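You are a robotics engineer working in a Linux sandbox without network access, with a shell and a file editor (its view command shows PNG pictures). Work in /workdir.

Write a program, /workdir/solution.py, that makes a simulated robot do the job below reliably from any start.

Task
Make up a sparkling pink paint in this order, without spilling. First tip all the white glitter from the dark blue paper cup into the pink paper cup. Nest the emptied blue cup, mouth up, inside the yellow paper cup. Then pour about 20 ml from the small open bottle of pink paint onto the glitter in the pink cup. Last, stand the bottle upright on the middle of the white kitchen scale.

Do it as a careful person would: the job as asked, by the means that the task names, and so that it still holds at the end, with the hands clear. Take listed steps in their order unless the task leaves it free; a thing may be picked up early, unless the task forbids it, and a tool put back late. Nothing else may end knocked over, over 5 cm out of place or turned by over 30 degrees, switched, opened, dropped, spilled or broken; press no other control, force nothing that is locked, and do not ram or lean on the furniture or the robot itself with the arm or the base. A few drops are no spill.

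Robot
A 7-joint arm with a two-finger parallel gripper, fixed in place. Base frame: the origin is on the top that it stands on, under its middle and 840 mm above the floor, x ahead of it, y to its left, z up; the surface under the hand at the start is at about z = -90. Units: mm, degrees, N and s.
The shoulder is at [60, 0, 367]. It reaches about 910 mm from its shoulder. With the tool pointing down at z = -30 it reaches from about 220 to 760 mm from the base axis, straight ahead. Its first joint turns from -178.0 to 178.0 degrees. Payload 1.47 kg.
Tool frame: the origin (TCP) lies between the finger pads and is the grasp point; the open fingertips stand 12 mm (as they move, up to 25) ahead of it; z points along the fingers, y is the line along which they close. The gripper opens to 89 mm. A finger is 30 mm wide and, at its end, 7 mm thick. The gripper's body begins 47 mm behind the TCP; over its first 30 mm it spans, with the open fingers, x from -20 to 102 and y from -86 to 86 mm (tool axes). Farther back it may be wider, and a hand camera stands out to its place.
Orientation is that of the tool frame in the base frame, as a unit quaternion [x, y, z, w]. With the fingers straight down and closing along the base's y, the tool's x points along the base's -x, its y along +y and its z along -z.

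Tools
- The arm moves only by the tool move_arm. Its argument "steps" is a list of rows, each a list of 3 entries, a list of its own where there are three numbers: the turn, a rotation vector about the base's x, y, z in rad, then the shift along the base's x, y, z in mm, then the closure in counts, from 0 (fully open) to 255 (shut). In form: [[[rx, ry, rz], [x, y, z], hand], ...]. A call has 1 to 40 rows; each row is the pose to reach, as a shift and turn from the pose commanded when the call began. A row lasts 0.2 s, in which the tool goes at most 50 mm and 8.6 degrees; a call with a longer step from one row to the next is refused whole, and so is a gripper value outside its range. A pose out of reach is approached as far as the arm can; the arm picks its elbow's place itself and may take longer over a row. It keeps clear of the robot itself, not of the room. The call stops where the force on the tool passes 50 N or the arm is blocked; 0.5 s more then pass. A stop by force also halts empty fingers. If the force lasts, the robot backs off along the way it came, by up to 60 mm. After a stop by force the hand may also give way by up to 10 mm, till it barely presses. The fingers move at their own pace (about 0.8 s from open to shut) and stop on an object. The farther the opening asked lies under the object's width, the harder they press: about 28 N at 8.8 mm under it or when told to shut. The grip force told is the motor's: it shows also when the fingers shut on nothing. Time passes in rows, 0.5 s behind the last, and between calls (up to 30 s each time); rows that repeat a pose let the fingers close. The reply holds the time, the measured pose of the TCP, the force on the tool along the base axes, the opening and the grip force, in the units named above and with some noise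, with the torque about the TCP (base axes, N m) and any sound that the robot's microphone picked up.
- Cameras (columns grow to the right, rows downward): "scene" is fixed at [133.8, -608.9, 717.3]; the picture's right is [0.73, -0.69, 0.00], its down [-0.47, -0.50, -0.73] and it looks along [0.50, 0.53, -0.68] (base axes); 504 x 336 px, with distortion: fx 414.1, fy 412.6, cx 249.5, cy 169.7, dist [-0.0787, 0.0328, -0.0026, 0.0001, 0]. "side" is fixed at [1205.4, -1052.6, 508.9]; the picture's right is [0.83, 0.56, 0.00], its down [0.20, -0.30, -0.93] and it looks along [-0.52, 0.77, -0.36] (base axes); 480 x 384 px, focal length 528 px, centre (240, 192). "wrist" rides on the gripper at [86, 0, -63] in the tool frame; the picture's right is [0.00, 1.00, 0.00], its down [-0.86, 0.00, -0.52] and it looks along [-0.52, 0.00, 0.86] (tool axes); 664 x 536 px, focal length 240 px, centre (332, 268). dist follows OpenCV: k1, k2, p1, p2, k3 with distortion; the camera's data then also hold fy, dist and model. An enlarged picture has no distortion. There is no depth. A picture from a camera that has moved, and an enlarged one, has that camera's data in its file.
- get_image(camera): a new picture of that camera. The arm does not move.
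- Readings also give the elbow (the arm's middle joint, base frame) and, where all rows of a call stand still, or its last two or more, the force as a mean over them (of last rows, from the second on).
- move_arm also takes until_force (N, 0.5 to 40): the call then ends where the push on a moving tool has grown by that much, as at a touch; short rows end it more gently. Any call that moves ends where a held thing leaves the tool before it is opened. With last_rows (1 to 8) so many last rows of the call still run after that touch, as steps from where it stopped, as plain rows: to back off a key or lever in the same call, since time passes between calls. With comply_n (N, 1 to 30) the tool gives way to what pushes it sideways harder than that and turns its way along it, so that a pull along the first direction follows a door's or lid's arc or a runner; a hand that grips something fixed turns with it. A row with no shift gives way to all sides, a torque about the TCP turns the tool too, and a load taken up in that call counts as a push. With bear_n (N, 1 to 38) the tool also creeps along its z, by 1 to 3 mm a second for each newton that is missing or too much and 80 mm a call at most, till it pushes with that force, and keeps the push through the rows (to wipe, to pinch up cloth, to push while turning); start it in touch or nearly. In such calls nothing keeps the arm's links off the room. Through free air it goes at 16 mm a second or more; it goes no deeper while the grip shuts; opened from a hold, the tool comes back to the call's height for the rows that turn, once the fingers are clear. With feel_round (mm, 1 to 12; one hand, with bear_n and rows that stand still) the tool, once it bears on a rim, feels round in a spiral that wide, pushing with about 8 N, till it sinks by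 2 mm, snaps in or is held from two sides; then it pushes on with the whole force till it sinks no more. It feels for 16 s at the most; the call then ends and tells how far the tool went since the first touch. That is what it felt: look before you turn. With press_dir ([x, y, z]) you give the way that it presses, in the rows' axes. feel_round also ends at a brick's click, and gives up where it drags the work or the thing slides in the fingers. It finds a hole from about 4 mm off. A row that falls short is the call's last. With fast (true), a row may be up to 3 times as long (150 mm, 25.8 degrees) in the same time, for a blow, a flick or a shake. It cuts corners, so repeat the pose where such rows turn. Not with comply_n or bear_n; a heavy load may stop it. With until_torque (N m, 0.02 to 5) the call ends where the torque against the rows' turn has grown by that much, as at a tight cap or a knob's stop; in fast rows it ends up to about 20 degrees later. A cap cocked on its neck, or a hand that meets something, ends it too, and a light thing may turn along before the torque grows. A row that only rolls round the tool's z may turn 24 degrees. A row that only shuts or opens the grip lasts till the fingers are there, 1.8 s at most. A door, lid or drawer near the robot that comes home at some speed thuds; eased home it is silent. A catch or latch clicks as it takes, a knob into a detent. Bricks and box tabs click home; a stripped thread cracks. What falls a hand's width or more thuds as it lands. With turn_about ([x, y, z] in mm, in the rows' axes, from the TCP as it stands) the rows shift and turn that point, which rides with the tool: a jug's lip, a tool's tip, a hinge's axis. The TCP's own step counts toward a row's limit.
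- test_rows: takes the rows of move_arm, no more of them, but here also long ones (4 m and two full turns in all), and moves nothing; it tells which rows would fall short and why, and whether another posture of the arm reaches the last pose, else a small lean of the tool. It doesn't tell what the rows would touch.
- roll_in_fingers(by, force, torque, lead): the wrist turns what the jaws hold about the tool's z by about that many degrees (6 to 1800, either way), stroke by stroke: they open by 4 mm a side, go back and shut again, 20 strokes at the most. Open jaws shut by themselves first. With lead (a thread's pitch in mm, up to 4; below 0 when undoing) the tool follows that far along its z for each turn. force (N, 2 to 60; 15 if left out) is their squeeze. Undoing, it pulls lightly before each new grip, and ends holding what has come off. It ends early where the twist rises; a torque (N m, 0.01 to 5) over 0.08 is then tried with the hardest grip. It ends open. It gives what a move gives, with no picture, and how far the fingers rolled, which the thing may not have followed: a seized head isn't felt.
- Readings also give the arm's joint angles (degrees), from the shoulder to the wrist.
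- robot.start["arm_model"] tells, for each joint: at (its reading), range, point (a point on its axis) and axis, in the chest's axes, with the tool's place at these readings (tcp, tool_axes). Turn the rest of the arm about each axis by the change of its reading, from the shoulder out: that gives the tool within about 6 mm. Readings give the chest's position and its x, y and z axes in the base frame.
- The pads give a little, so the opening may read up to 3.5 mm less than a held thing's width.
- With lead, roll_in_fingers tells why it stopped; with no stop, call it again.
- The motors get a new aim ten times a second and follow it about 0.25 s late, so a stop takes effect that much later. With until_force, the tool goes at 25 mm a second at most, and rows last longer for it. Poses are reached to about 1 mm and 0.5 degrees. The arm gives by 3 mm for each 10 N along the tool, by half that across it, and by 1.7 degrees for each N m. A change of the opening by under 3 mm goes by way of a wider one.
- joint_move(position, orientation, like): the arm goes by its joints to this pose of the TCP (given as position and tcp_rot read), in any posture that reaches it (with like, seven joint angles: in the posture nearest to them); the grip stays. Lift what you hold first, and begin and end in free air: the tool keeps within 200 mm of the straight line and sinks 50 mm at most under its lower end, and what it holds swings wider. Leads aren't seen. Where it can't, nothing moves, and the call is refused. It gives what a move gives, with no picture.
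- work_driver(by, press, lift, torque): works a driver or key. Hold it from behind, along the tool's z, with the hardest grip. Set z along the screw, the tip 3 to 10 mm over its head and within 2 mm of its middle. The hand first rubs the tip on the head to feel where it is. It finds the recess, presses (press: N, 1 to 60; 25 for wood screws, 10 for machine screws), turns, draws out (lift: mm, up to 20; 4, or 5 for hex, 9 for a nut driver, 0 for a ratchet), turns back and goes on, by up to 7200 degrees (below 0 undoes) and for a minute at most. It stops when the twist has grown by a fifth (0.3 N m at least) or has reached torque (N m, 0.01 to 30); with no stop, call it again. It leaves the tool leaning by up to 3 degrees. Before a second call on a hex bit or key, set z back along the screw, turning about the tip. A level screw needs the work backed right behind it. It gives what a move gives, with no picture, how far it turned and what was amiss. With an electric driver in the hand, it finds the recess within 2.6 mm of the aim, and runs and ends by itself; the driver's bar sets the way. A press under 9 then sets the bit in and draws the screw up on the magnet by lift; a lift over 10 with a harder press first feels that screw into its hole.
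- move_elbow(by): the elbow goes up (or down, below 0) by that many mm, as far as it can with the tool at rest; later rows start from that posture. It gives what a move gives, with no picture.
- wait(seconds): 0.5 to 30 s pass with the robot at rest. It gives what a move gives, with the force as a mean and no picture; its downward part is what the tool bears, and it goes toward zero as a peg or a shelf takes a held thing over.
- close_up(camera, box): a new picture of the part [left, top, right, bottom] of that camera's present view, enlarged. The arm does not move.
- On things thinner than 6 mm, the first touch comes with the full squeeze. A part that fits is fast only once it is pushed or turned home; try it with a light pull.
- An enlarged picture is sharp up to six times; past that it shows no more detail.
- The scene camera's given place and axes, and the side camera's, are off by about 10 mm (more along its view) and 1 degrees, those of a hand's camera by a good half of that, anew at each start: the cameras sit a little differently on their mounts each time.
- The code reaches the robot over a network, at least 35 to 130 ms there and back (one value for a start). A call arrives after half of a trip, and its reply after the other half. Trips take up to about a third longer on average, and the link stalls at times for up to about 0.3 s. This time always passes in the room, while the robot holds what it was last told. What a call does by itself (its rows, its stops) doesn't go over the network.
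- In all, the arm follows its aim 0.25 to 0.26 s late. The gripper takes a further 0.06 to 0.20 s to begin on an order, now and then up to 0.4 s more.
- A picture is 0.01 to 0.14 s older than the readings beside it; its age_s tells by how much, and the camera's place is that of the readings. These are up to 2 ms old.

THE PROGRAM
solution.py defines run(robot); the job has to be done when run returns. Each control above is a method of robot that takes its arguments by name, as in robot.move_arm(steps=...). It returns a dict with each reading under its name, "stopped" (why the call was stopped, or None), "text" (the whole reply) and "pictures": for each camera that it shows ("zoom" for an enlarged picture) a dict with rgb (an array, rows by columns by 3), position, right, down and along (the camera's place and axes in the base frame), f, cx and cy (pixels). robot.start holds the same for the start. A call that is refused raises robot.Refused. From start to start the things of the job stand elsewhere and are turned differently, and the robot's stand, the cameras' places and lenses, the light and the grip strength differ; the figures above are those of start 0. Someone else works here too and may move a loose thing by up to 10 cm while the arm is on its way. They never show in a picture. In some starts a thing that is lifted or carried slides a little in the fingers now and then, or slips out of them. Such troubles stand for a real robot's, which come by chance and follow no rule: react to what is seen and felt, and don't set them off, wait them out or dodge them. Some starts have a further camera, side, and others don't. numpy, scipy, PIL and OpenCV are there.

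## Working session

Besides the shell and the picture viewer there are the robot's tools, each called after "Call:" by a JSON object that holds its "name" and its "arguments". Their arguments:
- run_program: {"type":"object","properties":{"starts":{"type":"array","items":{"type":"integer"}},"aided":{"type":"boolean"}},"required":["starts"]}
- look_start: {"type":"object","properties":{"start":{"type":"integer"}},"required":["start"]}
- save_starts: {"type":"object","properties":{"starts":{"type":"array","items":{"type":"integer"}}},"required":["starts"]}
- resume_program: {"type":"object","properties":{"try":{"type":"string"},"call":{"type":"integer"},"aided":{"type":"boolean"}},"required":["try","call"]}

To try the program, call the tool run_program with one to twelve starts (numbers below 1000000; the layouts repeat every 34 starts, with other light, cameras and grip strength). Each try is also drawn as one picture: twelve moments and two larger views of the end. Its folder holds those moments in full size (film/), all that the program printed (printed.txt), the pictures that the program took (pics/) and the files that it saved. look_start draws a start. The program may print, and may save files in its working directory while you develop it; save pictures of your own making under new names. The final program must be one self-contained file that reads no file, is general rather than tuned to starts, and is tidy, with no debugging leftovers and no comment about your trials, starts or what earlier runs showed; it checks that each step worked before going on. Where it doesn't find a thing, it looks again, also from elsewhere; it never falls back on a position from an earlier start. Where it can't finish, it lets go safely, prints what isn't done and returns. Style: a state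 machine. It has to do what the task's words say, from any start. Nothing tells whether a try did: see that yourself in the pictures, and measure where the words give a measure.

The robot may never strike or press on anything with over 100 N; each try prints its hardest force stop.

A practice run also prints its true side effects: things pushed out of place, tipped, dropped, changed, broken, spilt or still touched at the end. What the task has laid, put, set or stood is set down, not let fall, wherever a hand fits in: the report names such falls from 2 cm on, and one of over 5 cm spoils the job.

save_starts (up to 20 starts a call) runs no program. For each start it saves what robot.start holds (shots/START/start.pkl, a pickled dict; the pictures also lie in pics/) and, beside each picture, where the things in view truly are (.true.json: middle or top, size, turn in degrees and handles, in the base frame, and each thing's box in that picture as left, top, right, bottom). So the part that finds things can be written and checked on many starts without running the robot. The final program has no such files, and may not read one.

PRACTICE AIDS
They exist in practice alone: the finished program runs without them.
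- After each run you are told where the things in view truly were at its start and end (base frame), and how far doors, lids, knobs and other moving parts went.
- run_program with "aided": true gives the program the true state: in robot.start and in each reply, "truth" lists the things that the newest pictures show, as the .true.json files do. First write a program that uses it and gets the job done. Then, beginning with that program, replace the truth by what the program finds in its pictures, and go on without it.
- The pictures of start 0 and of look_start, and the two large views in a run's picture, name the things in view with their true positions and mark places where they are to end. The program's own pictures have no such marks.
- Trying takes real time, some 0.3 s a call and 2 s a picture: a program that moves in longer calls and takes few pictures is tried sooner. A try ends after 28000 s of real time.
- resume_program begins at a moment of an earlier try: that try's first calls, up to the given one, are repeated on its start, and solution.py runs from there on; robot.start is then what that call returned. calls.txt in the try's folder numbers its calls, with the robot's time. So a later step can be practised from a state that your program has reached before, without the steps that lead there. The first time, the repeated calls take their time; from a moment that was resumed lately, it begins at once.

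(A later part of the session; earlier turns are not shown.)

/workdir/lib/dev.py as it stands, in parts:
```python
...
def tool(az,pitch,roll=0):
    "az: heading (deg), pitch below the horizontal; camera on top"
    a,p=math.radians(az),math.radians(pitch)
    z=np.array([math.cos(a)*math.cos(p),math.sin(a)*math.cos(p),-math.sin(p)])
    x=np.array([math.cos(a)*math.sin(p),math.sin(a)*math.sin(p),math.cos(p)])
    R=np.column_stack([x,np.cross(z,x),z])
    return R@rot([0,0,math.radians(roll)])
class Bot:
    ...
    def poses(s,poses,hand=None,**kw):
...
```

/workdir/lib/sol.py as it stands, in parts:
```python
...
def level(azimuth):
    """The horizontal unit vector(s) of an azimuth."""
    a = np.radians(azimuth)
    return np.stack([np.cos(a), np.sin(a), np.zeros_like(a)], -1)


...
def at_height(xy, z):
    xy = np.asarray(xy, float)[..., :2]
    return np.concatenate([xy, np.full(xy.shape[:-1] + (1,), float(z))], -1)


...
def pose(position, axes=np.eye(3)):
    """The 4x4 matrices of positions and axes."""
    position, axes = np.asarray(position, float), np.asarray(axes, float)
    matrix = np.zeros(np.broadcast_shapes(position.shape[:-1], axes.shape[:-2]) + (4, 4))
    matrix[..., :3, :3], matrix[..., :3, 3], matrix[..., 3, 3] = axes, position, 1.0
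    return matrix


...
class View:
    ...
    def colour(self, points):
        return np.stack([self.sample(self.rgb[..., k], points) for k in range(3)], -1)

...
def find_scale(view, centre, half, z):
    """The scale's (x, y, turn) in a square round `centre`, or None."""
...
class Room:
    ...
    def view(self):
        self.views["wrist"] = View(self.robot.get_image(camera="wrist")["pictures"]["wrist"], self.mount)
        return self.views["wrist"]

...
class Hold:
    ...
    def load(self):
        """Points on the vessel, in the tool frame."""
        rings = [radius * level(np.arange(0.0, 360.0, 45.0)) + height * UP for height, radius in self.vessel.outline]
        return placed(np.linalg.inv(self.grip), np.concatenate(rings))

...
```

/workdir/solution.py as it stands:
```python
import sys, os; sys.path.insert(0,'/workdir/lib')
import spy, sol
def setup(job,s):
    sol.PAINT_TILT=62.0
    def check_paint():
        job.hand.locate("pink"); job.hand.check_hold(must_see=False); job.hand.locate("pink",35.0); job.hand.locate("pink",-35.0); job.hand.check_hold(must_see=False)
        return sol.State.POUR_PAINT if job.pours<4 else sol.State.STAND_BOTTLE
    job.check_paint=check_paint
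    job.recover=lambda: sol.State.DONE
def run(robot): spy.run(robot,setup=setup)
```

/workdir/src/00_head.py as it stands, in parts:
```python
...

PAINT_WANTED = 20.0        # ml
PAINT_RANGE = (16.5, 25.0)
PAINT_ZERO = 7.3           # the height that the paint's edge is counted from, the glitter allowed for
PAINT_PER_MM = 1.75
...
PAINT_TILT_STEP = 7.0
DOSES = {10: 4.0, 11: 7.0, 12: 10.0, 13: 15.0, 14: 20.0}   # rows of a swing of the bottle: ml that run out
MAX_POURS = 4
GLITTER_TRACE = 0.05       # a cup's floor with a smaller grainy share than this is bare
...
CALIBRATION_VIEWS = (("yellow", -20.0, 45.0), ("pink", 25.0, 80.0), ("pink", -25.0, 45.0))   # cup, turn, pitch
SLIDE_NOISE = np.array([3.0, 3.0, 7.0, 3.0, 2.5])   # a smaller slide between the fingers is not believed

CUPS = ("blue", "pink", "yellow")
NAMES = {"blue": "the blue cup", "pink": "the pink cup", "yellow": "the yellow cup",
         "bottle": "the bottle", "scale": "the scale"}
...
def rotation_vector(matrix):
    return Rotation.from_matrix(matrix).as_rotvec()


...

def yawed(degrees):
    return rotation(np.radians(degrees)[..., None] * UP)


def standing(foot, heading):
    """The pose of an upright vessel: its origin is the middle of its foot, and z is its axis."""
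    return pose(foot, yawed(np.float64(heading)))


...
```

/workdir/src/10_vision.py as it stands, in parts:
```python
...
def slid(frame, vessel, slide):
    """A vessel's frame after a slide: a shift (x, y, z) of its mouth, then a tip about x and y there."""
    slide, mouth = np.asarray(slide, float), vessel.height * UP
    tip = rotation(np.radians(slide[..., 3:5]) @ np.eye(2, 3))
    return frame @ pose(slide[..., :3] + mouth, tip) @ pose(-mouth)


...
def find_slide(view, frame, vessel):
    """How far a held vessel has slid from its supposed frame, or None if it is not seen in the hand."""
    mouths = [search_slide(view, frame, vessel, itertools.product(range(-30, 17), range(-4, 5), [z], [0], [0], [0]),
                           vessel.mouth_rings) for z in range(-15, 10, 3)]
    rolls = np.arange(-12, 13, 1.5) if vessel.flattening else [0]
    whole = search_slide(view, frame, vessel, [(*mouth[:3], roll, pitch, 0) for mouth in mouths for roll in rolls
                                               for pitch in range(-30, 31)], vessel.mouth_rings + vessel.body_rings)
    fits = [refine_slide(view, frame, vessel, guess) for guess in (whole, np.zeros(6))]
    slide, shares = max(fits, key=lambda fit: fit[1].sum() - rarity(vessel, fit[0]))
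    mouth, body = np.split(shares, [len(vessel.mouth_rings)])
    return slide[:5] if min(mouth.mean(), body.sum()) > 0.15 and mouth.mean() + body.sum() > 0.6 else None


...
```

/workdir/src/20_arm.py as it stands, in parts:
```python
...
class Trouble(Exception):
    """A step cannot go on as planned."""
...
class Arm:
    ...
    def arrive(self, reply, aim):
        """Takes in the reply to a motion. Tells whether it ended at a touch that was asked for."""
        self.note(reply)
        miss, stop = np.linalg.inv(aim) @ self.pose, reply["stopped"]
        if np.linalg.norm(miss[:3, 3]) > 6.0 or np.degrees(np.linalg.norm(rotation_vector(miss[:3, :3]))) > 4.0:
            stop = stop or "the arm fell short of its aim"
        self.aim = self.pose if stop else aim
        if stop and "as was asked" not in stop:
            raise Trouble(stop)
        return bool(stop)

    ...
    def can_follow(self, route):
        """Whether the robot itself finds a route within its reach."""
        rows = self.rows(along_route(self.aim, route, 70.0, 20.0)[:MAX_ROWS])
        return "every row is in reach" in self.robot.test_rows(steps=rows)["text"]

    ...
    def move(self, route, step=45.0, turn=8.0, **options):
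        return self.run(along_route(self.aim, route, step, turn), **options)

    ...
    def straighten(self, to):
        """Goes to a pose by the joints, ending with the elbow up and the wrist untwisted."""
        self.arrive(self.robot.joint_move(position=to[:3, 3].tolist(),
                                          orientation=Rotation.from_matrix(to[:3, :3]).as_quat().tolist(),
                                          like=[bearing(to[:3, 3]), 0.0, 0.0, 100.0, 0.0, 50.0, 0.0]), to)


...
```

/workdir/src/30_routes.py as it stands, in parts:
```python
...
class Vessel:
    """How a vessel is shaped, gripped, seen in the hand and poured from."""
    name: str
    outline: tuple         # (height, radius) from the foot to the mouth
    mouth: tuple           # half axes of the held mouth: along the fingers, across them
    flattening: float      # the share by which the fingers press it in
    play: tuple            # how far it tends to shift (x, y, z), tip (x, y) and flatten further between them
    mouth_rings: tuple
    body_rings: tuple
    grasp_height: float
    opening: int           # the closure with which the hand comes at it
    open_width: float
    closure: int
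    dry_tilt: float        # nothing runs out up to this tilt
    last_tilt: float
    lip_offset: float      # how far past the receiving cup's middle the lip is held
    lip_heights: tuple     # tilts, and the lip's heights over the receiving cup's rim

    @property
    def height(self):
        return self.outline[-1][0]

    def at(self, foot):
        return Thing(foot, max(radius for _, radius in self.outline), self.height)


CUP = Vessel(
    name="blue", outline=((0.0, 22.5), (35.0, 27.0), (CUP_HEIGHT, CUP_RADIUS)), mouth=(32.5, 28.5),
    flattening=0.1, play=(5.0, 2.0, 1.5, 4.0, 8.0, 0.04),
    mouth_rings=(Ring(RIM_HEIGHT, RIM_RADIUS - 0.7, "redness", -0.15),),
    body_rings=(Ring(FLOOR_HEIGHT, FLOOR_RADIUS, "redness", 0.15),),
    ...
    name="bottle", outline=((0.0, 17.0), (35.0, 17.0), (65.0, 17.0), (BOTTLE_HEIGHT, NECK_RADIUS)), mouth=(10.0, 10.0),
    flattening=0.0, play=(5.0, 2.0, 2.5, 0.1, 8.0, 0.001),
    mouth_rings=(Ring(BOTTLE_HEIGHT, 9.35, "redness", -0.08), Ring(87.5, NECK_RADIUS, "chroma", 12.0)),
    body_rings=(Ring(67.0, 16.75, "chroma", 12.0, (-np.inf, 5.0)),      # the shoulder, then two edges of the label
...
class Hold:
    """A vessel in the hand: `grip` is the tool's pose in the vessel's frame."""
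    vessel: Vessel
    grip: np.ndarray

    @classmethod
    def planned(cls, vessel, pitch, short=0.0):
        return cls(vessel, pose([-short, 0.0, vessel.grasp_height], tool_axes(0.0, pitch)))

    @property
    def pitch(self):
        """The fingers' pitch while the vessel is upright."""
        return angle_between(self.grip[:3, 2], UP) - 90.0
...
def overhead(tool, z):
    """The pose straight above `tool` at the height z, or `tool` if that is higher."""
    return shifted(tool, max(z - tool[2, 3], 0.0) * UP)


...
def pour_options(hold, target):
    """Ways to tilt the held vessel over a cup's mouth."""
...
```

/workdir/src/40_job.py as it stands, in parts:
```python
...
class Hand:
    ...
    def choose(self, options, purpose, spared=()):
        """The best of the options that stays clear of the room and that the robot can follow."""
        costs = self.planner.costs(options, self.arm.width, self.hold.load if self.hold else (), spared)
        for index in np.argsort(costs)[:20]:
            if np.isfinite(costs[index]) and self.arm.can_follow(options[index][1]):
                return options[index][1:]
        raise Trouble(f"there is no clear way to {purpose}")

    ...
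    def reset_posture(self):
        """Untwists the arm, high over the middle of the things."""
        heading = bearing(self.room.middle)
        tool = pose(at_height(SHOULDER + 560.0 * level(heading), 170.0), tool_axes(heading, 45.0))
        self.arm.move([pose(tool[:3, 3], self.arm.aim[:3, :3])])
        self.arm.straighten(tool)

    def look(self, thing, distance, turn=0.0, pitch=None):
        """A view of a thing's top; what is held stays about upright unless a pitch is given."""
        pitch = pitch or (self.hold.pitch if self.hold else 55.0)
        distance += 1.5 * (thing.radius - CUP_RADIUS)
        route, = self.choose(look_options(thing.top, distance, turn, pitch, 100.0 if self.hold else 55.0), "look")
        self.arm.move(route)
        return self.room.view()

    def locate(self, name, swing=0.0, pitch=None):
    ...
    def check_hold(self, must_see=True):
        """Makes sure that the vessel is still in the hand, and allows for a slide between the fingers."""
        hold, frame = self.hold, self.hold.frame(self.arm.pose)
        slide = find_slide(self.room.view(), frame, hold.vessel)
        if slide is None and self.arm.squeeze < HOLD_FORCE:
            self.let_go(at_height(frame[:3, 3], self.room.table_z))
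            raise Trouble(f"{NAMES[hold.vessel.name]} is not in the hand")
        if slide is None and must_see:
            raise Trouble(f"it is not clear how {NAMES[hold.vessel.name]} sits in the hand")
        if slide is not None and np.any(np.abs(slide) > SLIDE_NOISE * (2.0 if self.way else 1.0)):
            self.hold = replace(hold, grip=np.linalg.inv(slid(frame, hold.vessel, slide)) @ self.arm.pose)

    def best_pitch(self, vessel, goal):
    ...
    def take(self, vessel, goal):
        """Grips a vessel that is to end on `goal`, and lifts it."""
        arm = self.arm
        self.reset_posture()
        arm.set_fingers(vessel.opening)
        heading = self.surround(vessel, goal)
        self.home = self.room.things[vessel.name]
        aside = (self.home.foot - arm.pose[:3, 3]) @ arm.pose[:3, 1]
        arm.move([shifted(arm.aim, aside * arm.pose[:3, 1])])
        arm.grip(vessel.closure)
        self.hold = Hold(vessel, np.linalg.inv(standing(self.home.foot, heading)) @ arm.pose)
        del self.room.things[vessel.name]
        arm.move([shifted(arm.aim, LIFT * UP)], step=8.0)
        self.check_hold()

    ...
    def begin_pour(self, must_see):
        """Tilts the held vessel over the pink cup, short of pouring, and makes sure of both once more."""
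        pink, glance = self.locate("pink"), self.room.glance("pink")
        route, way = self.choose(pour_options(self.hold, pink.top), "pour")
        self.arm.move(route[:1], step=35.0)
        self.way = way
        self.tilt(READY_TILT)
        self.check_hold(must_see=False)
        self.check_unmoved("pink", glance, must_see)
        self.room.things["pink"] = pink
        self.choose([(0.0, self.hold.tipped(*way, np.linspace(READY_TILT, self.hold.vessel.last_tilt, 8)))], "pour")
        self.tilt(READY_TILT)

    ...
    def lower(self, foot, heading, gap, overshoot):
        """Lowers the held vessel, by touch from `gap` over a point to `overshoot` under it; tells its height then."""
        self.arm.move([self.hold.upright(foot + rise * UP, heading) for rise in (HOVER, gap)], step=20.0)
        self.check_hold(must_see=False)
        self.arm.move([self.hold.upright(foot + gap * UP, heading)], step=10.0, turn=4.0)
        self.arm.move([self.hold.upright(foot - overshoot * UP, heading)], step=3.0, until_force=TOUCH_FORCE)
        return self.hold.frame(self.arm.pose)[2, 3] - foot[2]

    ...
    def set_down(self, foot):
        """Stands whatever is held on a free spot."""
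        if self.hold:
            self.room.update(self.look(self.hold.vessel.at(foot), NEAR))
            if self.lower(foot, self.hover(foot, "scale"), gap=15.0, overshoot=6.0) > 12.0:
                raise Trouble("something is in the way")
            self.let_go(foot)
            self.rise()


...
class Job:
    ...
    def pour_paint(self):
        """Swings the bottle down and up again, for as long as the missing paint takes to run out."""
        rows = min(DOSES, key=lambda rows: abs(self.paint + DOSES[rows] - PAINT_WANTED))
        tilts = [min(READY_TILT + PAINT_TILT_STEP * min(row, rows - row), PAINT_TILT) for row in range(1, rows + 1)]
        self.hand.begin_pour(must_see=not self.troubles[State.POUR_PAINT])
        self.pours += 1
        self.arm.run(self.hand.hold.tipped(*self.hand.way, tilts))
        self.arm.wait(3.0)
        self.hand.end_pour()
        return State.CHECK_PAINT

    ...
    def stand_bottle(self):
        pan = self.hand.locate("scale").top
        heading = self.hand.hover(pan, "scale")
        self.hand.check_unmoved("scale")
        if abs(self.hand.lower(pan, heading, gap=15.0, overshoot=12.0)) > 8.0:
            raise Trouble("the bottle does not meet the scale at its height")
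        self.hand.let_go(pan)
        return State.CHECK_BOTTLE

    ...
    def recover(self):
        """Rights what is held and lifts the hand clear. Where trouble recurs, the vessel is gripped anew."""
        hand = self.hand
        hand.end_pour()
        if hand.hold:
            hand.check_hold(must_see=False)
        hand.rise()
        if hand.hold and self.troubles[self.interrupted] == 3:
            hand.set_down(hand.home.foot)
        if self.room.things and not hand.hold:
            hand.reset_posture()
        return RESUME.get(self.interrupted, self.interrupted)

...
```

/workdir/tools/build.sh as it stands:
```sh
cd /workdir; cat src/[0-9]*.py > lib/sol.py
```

```bash
cd /workdir; grep -E "^(26[5-9]|27[0-9]) " runs/026_start7/log.txt | cut -c1-330; echo; sed -n '/^ 92 /,/^104 /p' runs/026_start2/log.txt | grep -v refine | cut -c1-200; grep TEST runs/026_start15/log.txt | cut -c1-300
```

```text
266 take_bottle/take/surround/locate/look move6 t=310.8 p=[241.4, -261.4, 265.5] F=[0.7, -0.2, 0.8] w=60.9 g=0.2 q=[7, -18, -41, 142, 142, -42, -114]  
267 take_bottle/take/surround/locate/look PIC wrist wrist
269 take_bottle/take/surround/locate/look move6 t=313.4 p=[315.8, -274.2, 61.6] F=[-0.2, 0.0, 0.2] w=60.9 g=0.1 q=[4, 49, -26, 118, 149, -30, -46]  
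270 take_bottle/take/surround/locate/look PIC wrist wrist
271 recover/rise                 move2 t=314.7 p=[314.0, -273.9, 89.6] F=[0.1, -0.3, -0.5] w=60.9 g=0.2 q=[4, 44, -26, 120, 148, -32, -47]  
272 recover/reset_posture        move7 t=316.8 p=[553.9, -230.4, 163.5] F=[0.7, -0.4, 0.7] w=60.5 g=0.1 q=[-10, 81, -5, 25, 152, -88, -67]  {'out of reach, approached as far as the arm can': 'row 7 (row 7: the arm is stretched; short by 16.0 mm and 0.0 degrees)'}
273 recover/reset_posture        move1 t=317.8 p=[555.0, -229.8, 164.6] F=[-0.6, -0.3, 0.6] w=60.8 g=0.0 q=[-10, 81, -4, 24, 151, -88, -67]  {'out of reach, approached as far as the arm can': 'row 1 (row 1: the arm is stretched; short by 20.0 mm and 0.0 degrees)'}
274 recover/reset_posture        move1 t=318.8 p=[555.5, -229.3, 164.5] F=[0.9, -0.4, -0.4] w=60.8 g=0.0 q=[-10, 81, -4, 24, 151, -88, -67]  {'out of reach, approached as far as the arm can': 'row 1 (row 1: the arm is stretched; short by 18.0 mm and 0.0 degrees)'}

 92 take_bottle/take/check_hold  PIC wrist wrist
      [find_slide] [ 0.7 -0.   0.1 -0.   0.9]
      [check_hold] HOLDERR [-0.3  0.5  0.5] tilt 0 vs 0
PRINT dose {13: 0}
      [costs] best 0.0 of 61/99 
 94 pour_paint/begin_pour/locate/look move7 t=120.0 p=[665.9, -106.0, 78.9] F=[-0.1, -0.1, -0.5] w=33.0 g=23.6 q=[-10, 50, 0, 122, 0, -40, 0]  
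        truth: bottle[663, -106, 77, 0]
 95 pour_paint/begin_pour/locate/look PIC wrist wrist
      [update] pink[ 787.1 -123.4]
 96 pour_paint/begin_pour/glance/enlarged PIC zoom scene
      [glance] pink [ 778.  -137.5] vs [ 787.1 -123.4]
      [costs] best 0.7 of 95/264 [-25.  20.  40.   0.]
 98 pour_paint/begin_pour        move4 t=122.2 p=[785.0, -125.5, 63.6] F=[-0.3, -0.6, -0.6] w=33.0 g=23.9 q=[-45, 76, 37, 83, -50, -6, -8]  
        truth: bottle[783, -126, 61, 0]
 99 pour_paint/begin_pour/tilt   move25 t=127.8 p=[814.4, -147.5, 33.3] F=[0.5, -0.3, 1.1] w=33.0 g=23.6 q=[-26, 86, 38, 37, -35, 48, -130]  
        truth: bottle[816, -150, 34, 55]
100 pour_paint/begin_pour/check_hold PIC wrist wrist
      [find_slide] [ 0.3 -0.7 -0.2 -0.4  0.4]
      [check_hold] HOLDERR [ 0.2 -0.5  1.9] tilt 55 vs 55
      [shift] pink 1.5 [ 788.3 -124.2  -91. ]
      [costs] best inf of 0/1 
PRINT POUR_PAINT: there is no clear way to pour
101 recover/end_pour/tilt        move23 t=133.3 p=[783.4, -126.7, 64.3] F=[0.6, -0.5, -0.7] w=33.0 g=24.1 q=[-44, 72, 39, 89, -7, -8, -49]  
        truth: bottle[781, -127, 62, 0]
102 recover/check_hold           PIC wrist wrist
      [find_slide] [ 0.3 -0.9 -0.4 -0.   0.8]
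      [check_hold] HOLDERR [-0.5  0.4  1. ] tilt 0 vs 0
103 recover/rise                 move1 t=134.5 p=[783.0, -126.9, 88.5] F=[-0.4, -0.6, -0.4] w=33.0 g=23.9 q=[-44, 68, 40, 92, -6, -7, -47]  
        truth: bottle[781, -128, 86, 0]
PRINT dose {13: 0}
      [costs] best 0.0 of 74/99 
105 pour_paint/begin_pour/locate/look move4 t=136.1 p=[669.4, -102.7, 80.2] F=[0.3, 0.5, -0.1] w=33.0 g=24.2 q=[-31, 55, 28, 120, 18, -42, -34]  
        truth: bottle[667, -102, 78, 0]
106 pour_paint/begin_pour/locate/look PIC wrist wrist
      [update] pink[ 786.8 -125. ]
107 pour_paint/begin_pour/glance/enlarged PIC zoom scene
      [glance] pink [ 778.  -137.5] vs [ 786.8 -125. ]
      [costs] best 0.7 of 76/264 [-25.  20.   0.   0.]
109 pour_paint/begin_pour        move4 t=138.2 p=[781.8, -125.7, 63.3] F=[0.5, 0.7, -1.3] w=33.0 g=24.1 q=[-2, 67, 4, 80, 59, -24, -42]  
        truth: bottle[780, -125, 61, 0]
110 pour_paint/begin_pour/tilt   move25 t=143.8 p=[812.5, -148.3, 31.7] F=[-0.1, -0.6, -0.2] w=33.0 g=24.1 q=[-19, 82, 16, 40, -8, 45, -138]  
        truth: bottle[814, -151, 32, 55]
111 pour_paint/begin_pour/check_hold PIC wrist wrist
      [find_slide] [-1.  -0.4 -1.  -0.3  0.4]
      [check_hold] HOLDERR [-0.4 -0.4  0.5] tilt 55 vs 55
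      [shift] pink 1.9 [ 788.6 -125.7  -91. ]
      [costs] best 0.7 of 1/1 
113 pour_paint/begin_pour/tilt   move2 t=145.3 p=[812.4, -148.7, 32.1] F=[0.1, 0.6, -1.0] w=33.0 g=23.6 q=[-19, 82, 16, 40, -8, 45, -138]  
        truth: bottle[814, -152, 32, 55]
114 pour_paint                   move13 t=148.4 p=[813.1, -148.7, 32.9] F=[-0.4, 0.5, 0.7] w=33.0 g=24.2 q=[-20, 82, 18, 40, -11, 45, -138]  
        truth: bottle[815, -152, 33, 55]
115 pour_paint/wait              wait t=152.0 p=[813.1, -148.5, 32.5] F=[-1.5, -0.1, -0.4] w=33.0 g=24.1 q=[-20, 82, 18, 40, -11, 45, -137]  
        truth: bottle[815, -151, 33, 55]
116 pour_paint/end_pour/tilt     move23 t=157.3 p=[780.5, -125.4, 64.3] F=[-0.1, -0.7, -0.1] w=33.0 g=24.3 q=[1, 66, 0, 83, 54, -23, -34]  
        truth: bottle[778, -124, 61, 0]
      [costs] best 0.0 of 70/99 
118 check_paint/locate/look      move3 t=158.7 p=[666.6, -104.0, 79.1] F=[0.6, -0.3, -0.1] w=33.0 g=24.0 q=[-28, 53, 24, 121, 16, -42, -28]  
        truth: bottle[664, -104, 76, 0]
119 check_paint/locate/look      PIC wrist wrist
      [update] pink[ 787.2 -125. ]
120 check_paint/enlarged         PIC zoom wrist
      [paint_volume] 16.537499999999998
PRINT The pink cup holds 16.5 ml of paint.
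PRINT dose {11: 0}
      [costs] best 0.0 of 69/99 
122 pour_paint/begin_pour/locate/look move1 t=160.0 p=[666.9, -104.2, 78.9] F=[-0.3, 0.8, -0.6] w=33.0 g=23.7 q=[-28, 53, 24, 121, 15, -42, -28]  
        truth: bottle[665, -104, 76, 0]
123 pour_paint/begin_pour/locate/look PIC wrist wrist
      [update] pink[ 787.3 -124.9]
124 pour_paint/begin_pour/glance/enlarged PIC zoom scene
      [glance] pink [ 777.9 -137.6] vs [ 787.3 -124.9]
      [costs] best 0.7 of 77/264 [-25.  20.   0.   0.]
126 pour_paint/begin_pour        move4 t=162.8 p=[780.8, -124.1, 63.3] F=[-0.4, 0.4, -1.0] w=33.0 g=24.2 q=[1, 67, -1, 82, 55, -23, -35]  
        truth: bottle[779, -123, 60, 0]
127 pour_paint/begin_pour/tilt   move25 t=169.4 p=[812.0, -148.5, 32.2] F=[-0.7, 0.1, 0.2] w=33.0 g=23.6 q=[-21, 82, 19, 41, -13, 44, -137]  
        truth: bottle[814, -151, 32, 55]
128 pour_paint/begin_pour/check_hold PIC wrist wrist
      [find_slide] [-0.3 -0.4 -1.3 -0.   0.4]
      [check_hold] HOLDERR [-0.4  0.5  0.1] tilt 55 vs 55
      [shift] pink 0.7 [ 787.8 -125.4  -91. ]
      [costs] best 0.7 of 1/1 
130 pour_paint/begin_pour/tilt   move2 t=170.7 p=[812.5, -148.9, 32.7] F=[0.1, 0.2, -1.1] w=33.0 g=23.6 q=[-20, 82, 19, 40, -13, 44, -137]  
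        truth: bottle[815, -152, 33, 55]
131 pour_paint                   move11 t=173.4 p=[813.2, -148.6, 33.5] F=[0.5, -0.3, 0.1] w=33.0 g=23.5 q=[-21, 83, 22, 38, -16, 46, -136]  
        truth: bottle[816, -152, 34, 55]
132 pour_paint/wait              wait t=177.1 p=[813.0, -148.4, 33.0] F=[-0.7, -0.1, -0.7] w=33.0 g=24.1 q=[-21, 83, 22, 38, -16, 46, -136]  
        truth: bottle[815, -152, 33, 55]
133 pour_paint/end_pour/tilt     move23 t=182.4 p=[782.3, -125.2, 64.6] F=[0.3, 0.0, -0.8] w=33.0 g=23.6 q=[4, 66, -6, 84, 50, -21, -26]  
        truth: bottle[780, -124, 61, 0]
      [costs] best 0.0 of 69/99 
135 check_paint/locate/look      move3 t=184.0 p=[669.8, -104.1, 79.8] F=[0.5, 0.1, -0.7] w=33.0 g=23.5 q=[-26, 52, 21, 121, 13, -41, -24]  
        truth: bottle[667, -104, 77, 0]
136 check_paint/locate/look      PIC wrist wrist
      [update] pink[ 787.  -124.9]
137 check_paint/enlarged         PIC zoom wrist
      [paint_volume] 17.412499999999998
PRINT The pink cup holds 17.4 ml of paint.
      [costs] best 1.3 of 35/99 
139 stand_bottle/locate/look     move11 t=187.5 p=[281.2, -218.7, 107.3] F=[0.0, 0.2, 0.0] w=33.0 g=24.4 q=[-96, 42, 9, 134, -124, -45, 9]  
        truth: bottle[279, -220, 104, 0]
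140 stand_bottle/locate/look     PIC wrist wrist
      [update] blue[626.2 -57.1] pink[ 789.2 -124.1] scale[ 458.6 -124.6]
      [costs] best 6.5 of 1/11 58.0
142 stand_bottle/hover           move7 t=190.2 p=[460.4, -120.2, 59.6] F=[0.0, 0.2, -0.3] w=33.0 g=23.6 q=[-59, 59, 13, 105, -130, -47, 27]  
        truth: bottle[459, -122, 56, 0]
143 stand_bottle/hover/check_hold PIC wrist wrist
      [find_slide] [-0.  -1.1 -1.4 -0.   0.5]
      [check_hold] HOLDERR [-0.4  0.3  0.7] tilt 0 vs 0
      [shift] scale None [ 458.6 -124.6  -91. ]
144 stand_bottle/lower           move5 t=192.1 p=[459.9, -123.1, -8.9] F=[0.7, 0.2, -0.9] w=33.0 g=23.7 q=[-59, 71, 12, 96, -130, -45, 23]  
        truth: bottle[459, -125, -12, 0]
145 stand_bottle/lower/check_hold PIC wrist wrist
      [find_slide] [ 0.1 -0.8 -1.7 -0.   0.7]
      [check_hold] HOLDERR [-0.7  0.7  0.2] tilt 0 vs 0
146 stand_bottle/lower           move1 t=193.1 p=[459.6, -122.8, -9.4] F=[-0.2, -0.7, -0.5] w=33.0 g=23.7 q=[-59, 71, 12, 96, -130, -45, 23]  
        truth: bottle[458, -125, -13, 0]
147 stand_bottle/lower           move9 t=195.0 p=[459.7, -122.4, -24.7] F=[-0.8, -0.3, 0.7] w=33.0 g=24.1 q=[-58, 74, 12, 94, -130, -45, 22] stopped in row 7: the force on the tool changed by as much 
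        truth: bottle[458, -125, -28, 0]
      [lower] 1.0
148 stand_bottle/let_go/set_fingers move1 t=196.2 p=[459.6, -122.4, -24.8] F=[-0.3, 0.3, 0.1] w=61.2 g=0.0 q=[-58, 74, 12, 94, -130, -45, 22]  
149 check_bottle/rise            move5 t=197.7 p=[460.0, -123.1, 87.7] F=[0.6, 0.2, 0.3] w=60.9 g=0.0 q=[-58, 54, 12, 107, -130, -49, 29]  
      [costs] best 0.7 of 46/99 
151 check_bottle/locate/look     move6 t=199.7 p=[364.2, -146.8, 79.0] F=[-1.1, -1.2, 0.6] w=60.9 g=0.1 q=[-72, 31, 13, 163, -52, -35, -26]  
152 check_bottle/locate/look     PIC wrist wrist
      [update] bottle[ 460.  -123.8] scale[ 458.3 -123.4]
      [costs] best 0.6 of 37/99 
154 check_bottle/locate/look     move3 t=201.3 p=[305.2, -159.3, 149.2] F=[0.2, 0.3, -0.3] w=61.1 g=0.0 q=[-90, 13, 12, 163, -98, -33, 9]  
155 check_bottle/locate/look     PIC wrist wrist
      [update] blue[624.8 -58. ] bottle[ 460.  -125.1] scale[ 458.2 -124.6]
PRINT The bottle stands 2 mm from the middle of the pan.
PRINT The job is done.
END real 829 s
125 stand_bottle/locate/look/choose/can_follow TEST would fall short: row 3 (row 3: the arm would meet the robot's body; short by 52.0 mm and 11.0 degrees; another posture of the arm reaches the last pose)
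```

```bash
cd /workdir; cat > tools/grams.py <<'EOF'
import sys,glob,re; sys.path.insert(0,'/workdir/lib')
import numpy as np, sol as S, spy
from PIL import Image, ImageDraw
ims=[]
for d in sum((sorted(glob.glob(f'runs/{a}_start*'),key=lambda d:int(d.split('start')[1])) for a in sys.argv[1:]),[]):
    run=d[5:]; P=[p for p in spy.load(run) if p['ctx'].startswith('check_bottle') and p['cam']=='wrist']
    if not P: continue
    ml=re.findall(r'holds ([\d.]+)',open(d+'/printed.txt').read()); row=[]
    for p in P[-2:]:
        v=spy.view(run,p); pose=S.find_scale(v,p['things']['scale'],100,p['tz']+18)
        if pose is None: row.append(np.zeros((80,150,3))); continue
        u,w=np.meshgrid(np.linspace(-37,37,150),np.linspace(-66,-106,80))
        row.append(np.nan_to_num(v.colour(S.at_height(pose,p['tz']+18)+u[...,None]*S.level(pose[2])+w[...,None]*S.level(pose[2]+90))))
    im=Image.fromarray(np.hstack(row).clip(0,255).astype(np.uint8)); ImageDraw.Draw(im).text((2,1),f"{run} {ml[-1:]}",fill=(255,0,0)); ims.append(im)
M=Image.new('RGB',(1200,80*((len(ims)+3)//4)))
for k,im in enumerate(ims): M.paste(im,(k%4*300,k//4*80))
M.save('view/a.png')
EOF
python3 tools/grams.py 024 026 027
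```

```text
(no output)
```

View /workdir/view/a.png

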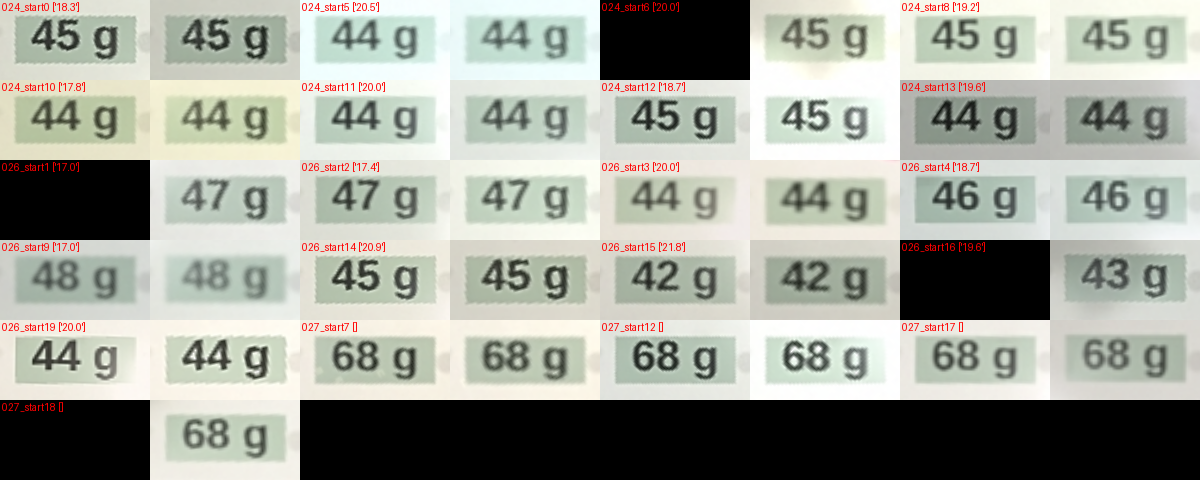

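```bash
cd /workdir; python3 - <<'EOF'
def sub(p,*pairs):
    s=open(p).read()
    for old,new in pairs:
        assert s.count(old)==1,(p,old,s.count(old))
        s=s.replace(old,new)
    open(p,'w').write(s)
sub('src/00_head.py',
('PAINT_WANTED = 20.0        # ml\nPAINT_RANGE = (16.5, 25.0)\n','PAINT_RANGE = (16.5, 24.0)     # ml that pass for about 20\n'),
('DOSES = {10: 4.0, 11: 7.0, 12: 10.0, 13: 15.0, 14: 20.0}   # rows of a swing of the bottle: ml that run out\n',
 'SWINGS = ((5.0, 14), (13.0, 13), (np.inf, 12))   # ml in the cup up to which a swing of so many rows makes up 20\n'),
("SLIDE_NOISE = np.array([3.0, 3.0, 7.0, 3.0, 2.5])   # a smaller slide between the fingers is not believed\n",
 "SLIDE_LIMIT = (11.0, 10.0)     # what has shifted or tipped farther in the fingers is gripped anew before a pour\n"))
sub('src/10_vision.py',('body.sum() > 0.6 else','body.sum() > 0.66 else'))
sub('src/30_routes.py',
('    mouth_rings: tuple\n','    noise: tuple           # a smaller slide than this is not believed\n    mouth_rings: tuple\n'),
('play=(5.0, 2.0, 1.5, 4.0, 8.0, 0.04),\n','play=(5.0, 2.0, 1.5, 4.0, 8.0, 0.04), noise=(3.0, 3.0, 7.0, 3.0, 2.5),\n'),
('play=(5.0, 2.0, 2.5, 0.1, 8.0, 0.001),\n','play=(5.0, 2.0, 2.5, 0.1, 8.0, 0.001), noise=(3.0, 3.0, 4.0, 3.0, 2.5),\n'),
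('''    """A vessel in the hand: `grip` is the tool's pose in the vessel's frame."""
    vessel: Vessel
    grip: np.ndarray
''','''    """A vessel in the hand: `grip` is the tool's pose in the vessel's frame, `first` what it was at the grasp."""
    vessel: Vessel
    grip: np.ndarray
    first: np.ndarray = None
'''),
('''    @property
    def width(self):
''','''    @property
    def loose(self):
        """Whether the vessel has slid so far that it may be lost."""
        return bool(np.any(difference(self.first, self.grip) > SLIDE_LIMIT))

    @property
    def width(self):
'''))
sub('src/00_head.py',('''def yawed(degrees):''','''def difference(a, b):
    """The distance and the angle between two poses."""
    step = np.linalg.inv(a) @ b
    return np.array([np.linalg.norm(step[:3, 3]), np.degrees(np.linalg.norm(rotation_vector(step[:3, :3])))])


def yawed(degrees):'''))
sub('src/20_arm.py',('''        miss, stop = np.linalg.inv(aim) @ self.pose, reply["stopped"]
        if np.linalg.norm(miss[:3, 3]) > 6.0 or np.degrees(np.linalg.norm(rotation_vector(miss[:3, :3]))) > 4.0:
''','''        stop = reply["stopped"]
        if np.any(difference(aim, self.pose) > (6.0, 4.0)):
'''))
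sub('src/40_job.py',
('''        self.arm.move([pose(tool[:3, 3], self.arm.aim[:3, :3])])
        self.arm.straighten(tool)
''','''        route = [pose(tool[:3, 3], self.arm.aim[:3, :3])]
        self.arm.move(route if self.arm.can_follow(route) else [overhead(self.arm.aim, tool[2, 3])])
        self.arm.straighten(tool)
'''),
('''        self.arm.move(route)
        return self.room.view()
''','''        self.arm.move(route)
        return self.check_hold(must_see=False) if self.hold else self.room.view()
'''),
('''        """Makes sure that the vessel is still in the hand, and allows for a slide between the fingers."""
        hold, frame = self.hold, self.hold.frame(self.arm.pose)
        slide = find_slide(self.room.view(), frame, hold.vessel)
''','''        """Takes a view, makes sure by it that the vessel is still in the hand, and allows for a slide."""
        view, hold, frame = self.room.view(), self.hold, self.hold.frame(self.arm.pose)
        slide = find_slide(view, frame, hold.vessel)
'''),
('''np.any(np.abs(slide) > SLIDE_NOISE * (2.0 if self.way else 1.0)):
            self.hold = replace(hold, grip=np.linalg.inv(slid(frame, hold.vessel, slide)) @ self.arm.pose)
''','''np.any(np.abs(slide) / hold.vessel.noise > (1.5 if self.way else 1.0)):
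            self.hold = replace(hold, grip=np.linalg.inv(slid(frame, hold.vessel, slide)) @ self.arm.pose)
        return view
'''),
('''        self.hold = Hold(vessel, np.linalg.inv(standing(self.home.foot, heading)) @ arm.pose)
''','''        grip = np.linalg.inv(standing(self.home.foot, heading)) @ arm.pose
        self.hold = Hold(vessel, grip, first=grip)
'''),
('''        route, way = self.choose(pour_options(self.hold, pink.top), "pour")
''','''        if self.hold.loose:
            raise Trouble(f"{NAMES[self.hold.vessel.name]} has slid far in the fingers")
        route, way = self.choose(pour_options(self.hold, pink.top), "pour")
'''),
('gap=15.0, overshoot=6.0) > 12.0','gap=25.0, overshoot=8.0) > 18.0'),
('''        rows = min(DOSES, key=lambda rows: abs(self.paint + DOSES[rows] - PAINT_WANTED))
''','''        rows = next(rows for volume, rows in SWINGS if self.paint < volume)
'''),
('if abs(self.hand.lower(pan, heading, gap=15.0, overshoot=12.0)) > 8.0:','if not -9.0 < self.hand.lower(pan, heading, gap=25.0, overshoot=12.0) < 18.0:'),
('if hand.hold and self.troubles[self.interrupted] == 3:','if hand.hold and (hand.hold.loose or self.troubles[self.interrupted] == 3):'),
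('Where trouble recurs, the vessel is gripped anew.','A vessel that is loose or keeps failing is gripped anew.'))
EOF
sh tools/build.sh; grep -n "SLIDE_NOISE\|DOSES\|PAINT_WANTED" lib/*.py tools/*.py | cut -c1-120
```

```text
tools/dose_solution.py:5:    plan=list(PLAN[int(os.getcwd().split('start')[-1])]); table=dict(sol.DOSES)
tools/dose_solution.py:8:        sol.DOSES={plan[job.pours]:0} if job.pours<len(plan) else table
tools/dose_solution.py:9:        s.log('PRINT dose',sol.DOSES if job.pours<len(plan) else 'table')
tools/t_hold.py:23:        if (os.environ.get('V') and np.any(np.abs(s)>S.SLIDE_NOISE)) or np.abs(e[:4]).max()>4.5: o.ap
```

```bash
cd /workdir; sed -i 's/S.SLIDE_NOISE/np.array(ves.noise)/' tools/t_hold.py; cat > tools/dose_solution.py <<'EOF'
import sys, os; sys.path.insert(0,'/workdir/lib')
import spy, sol
PLAN={7:(10,10,10),17:(10,10,11),18:(11,10,10),12:(12,)}
def setup(job,s):
    plan=list(PLAN.get(int(os.getcwd().split('start')[-1]),())); table=sol.SWINGS; sol.MAX_POURS=6
    pour=job.pour_paint
    def pour_paint():
        sol.SWINGS=((99,plan[job.pours]),) if job.pours<len(plan) else table
        return pour()
    job.pour_paint=pour_paint
def run(robot): spy.run(robot,setup=setup)
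EOF
cp tools/dose_solution.py solution.py
```

```text
(no output)
```

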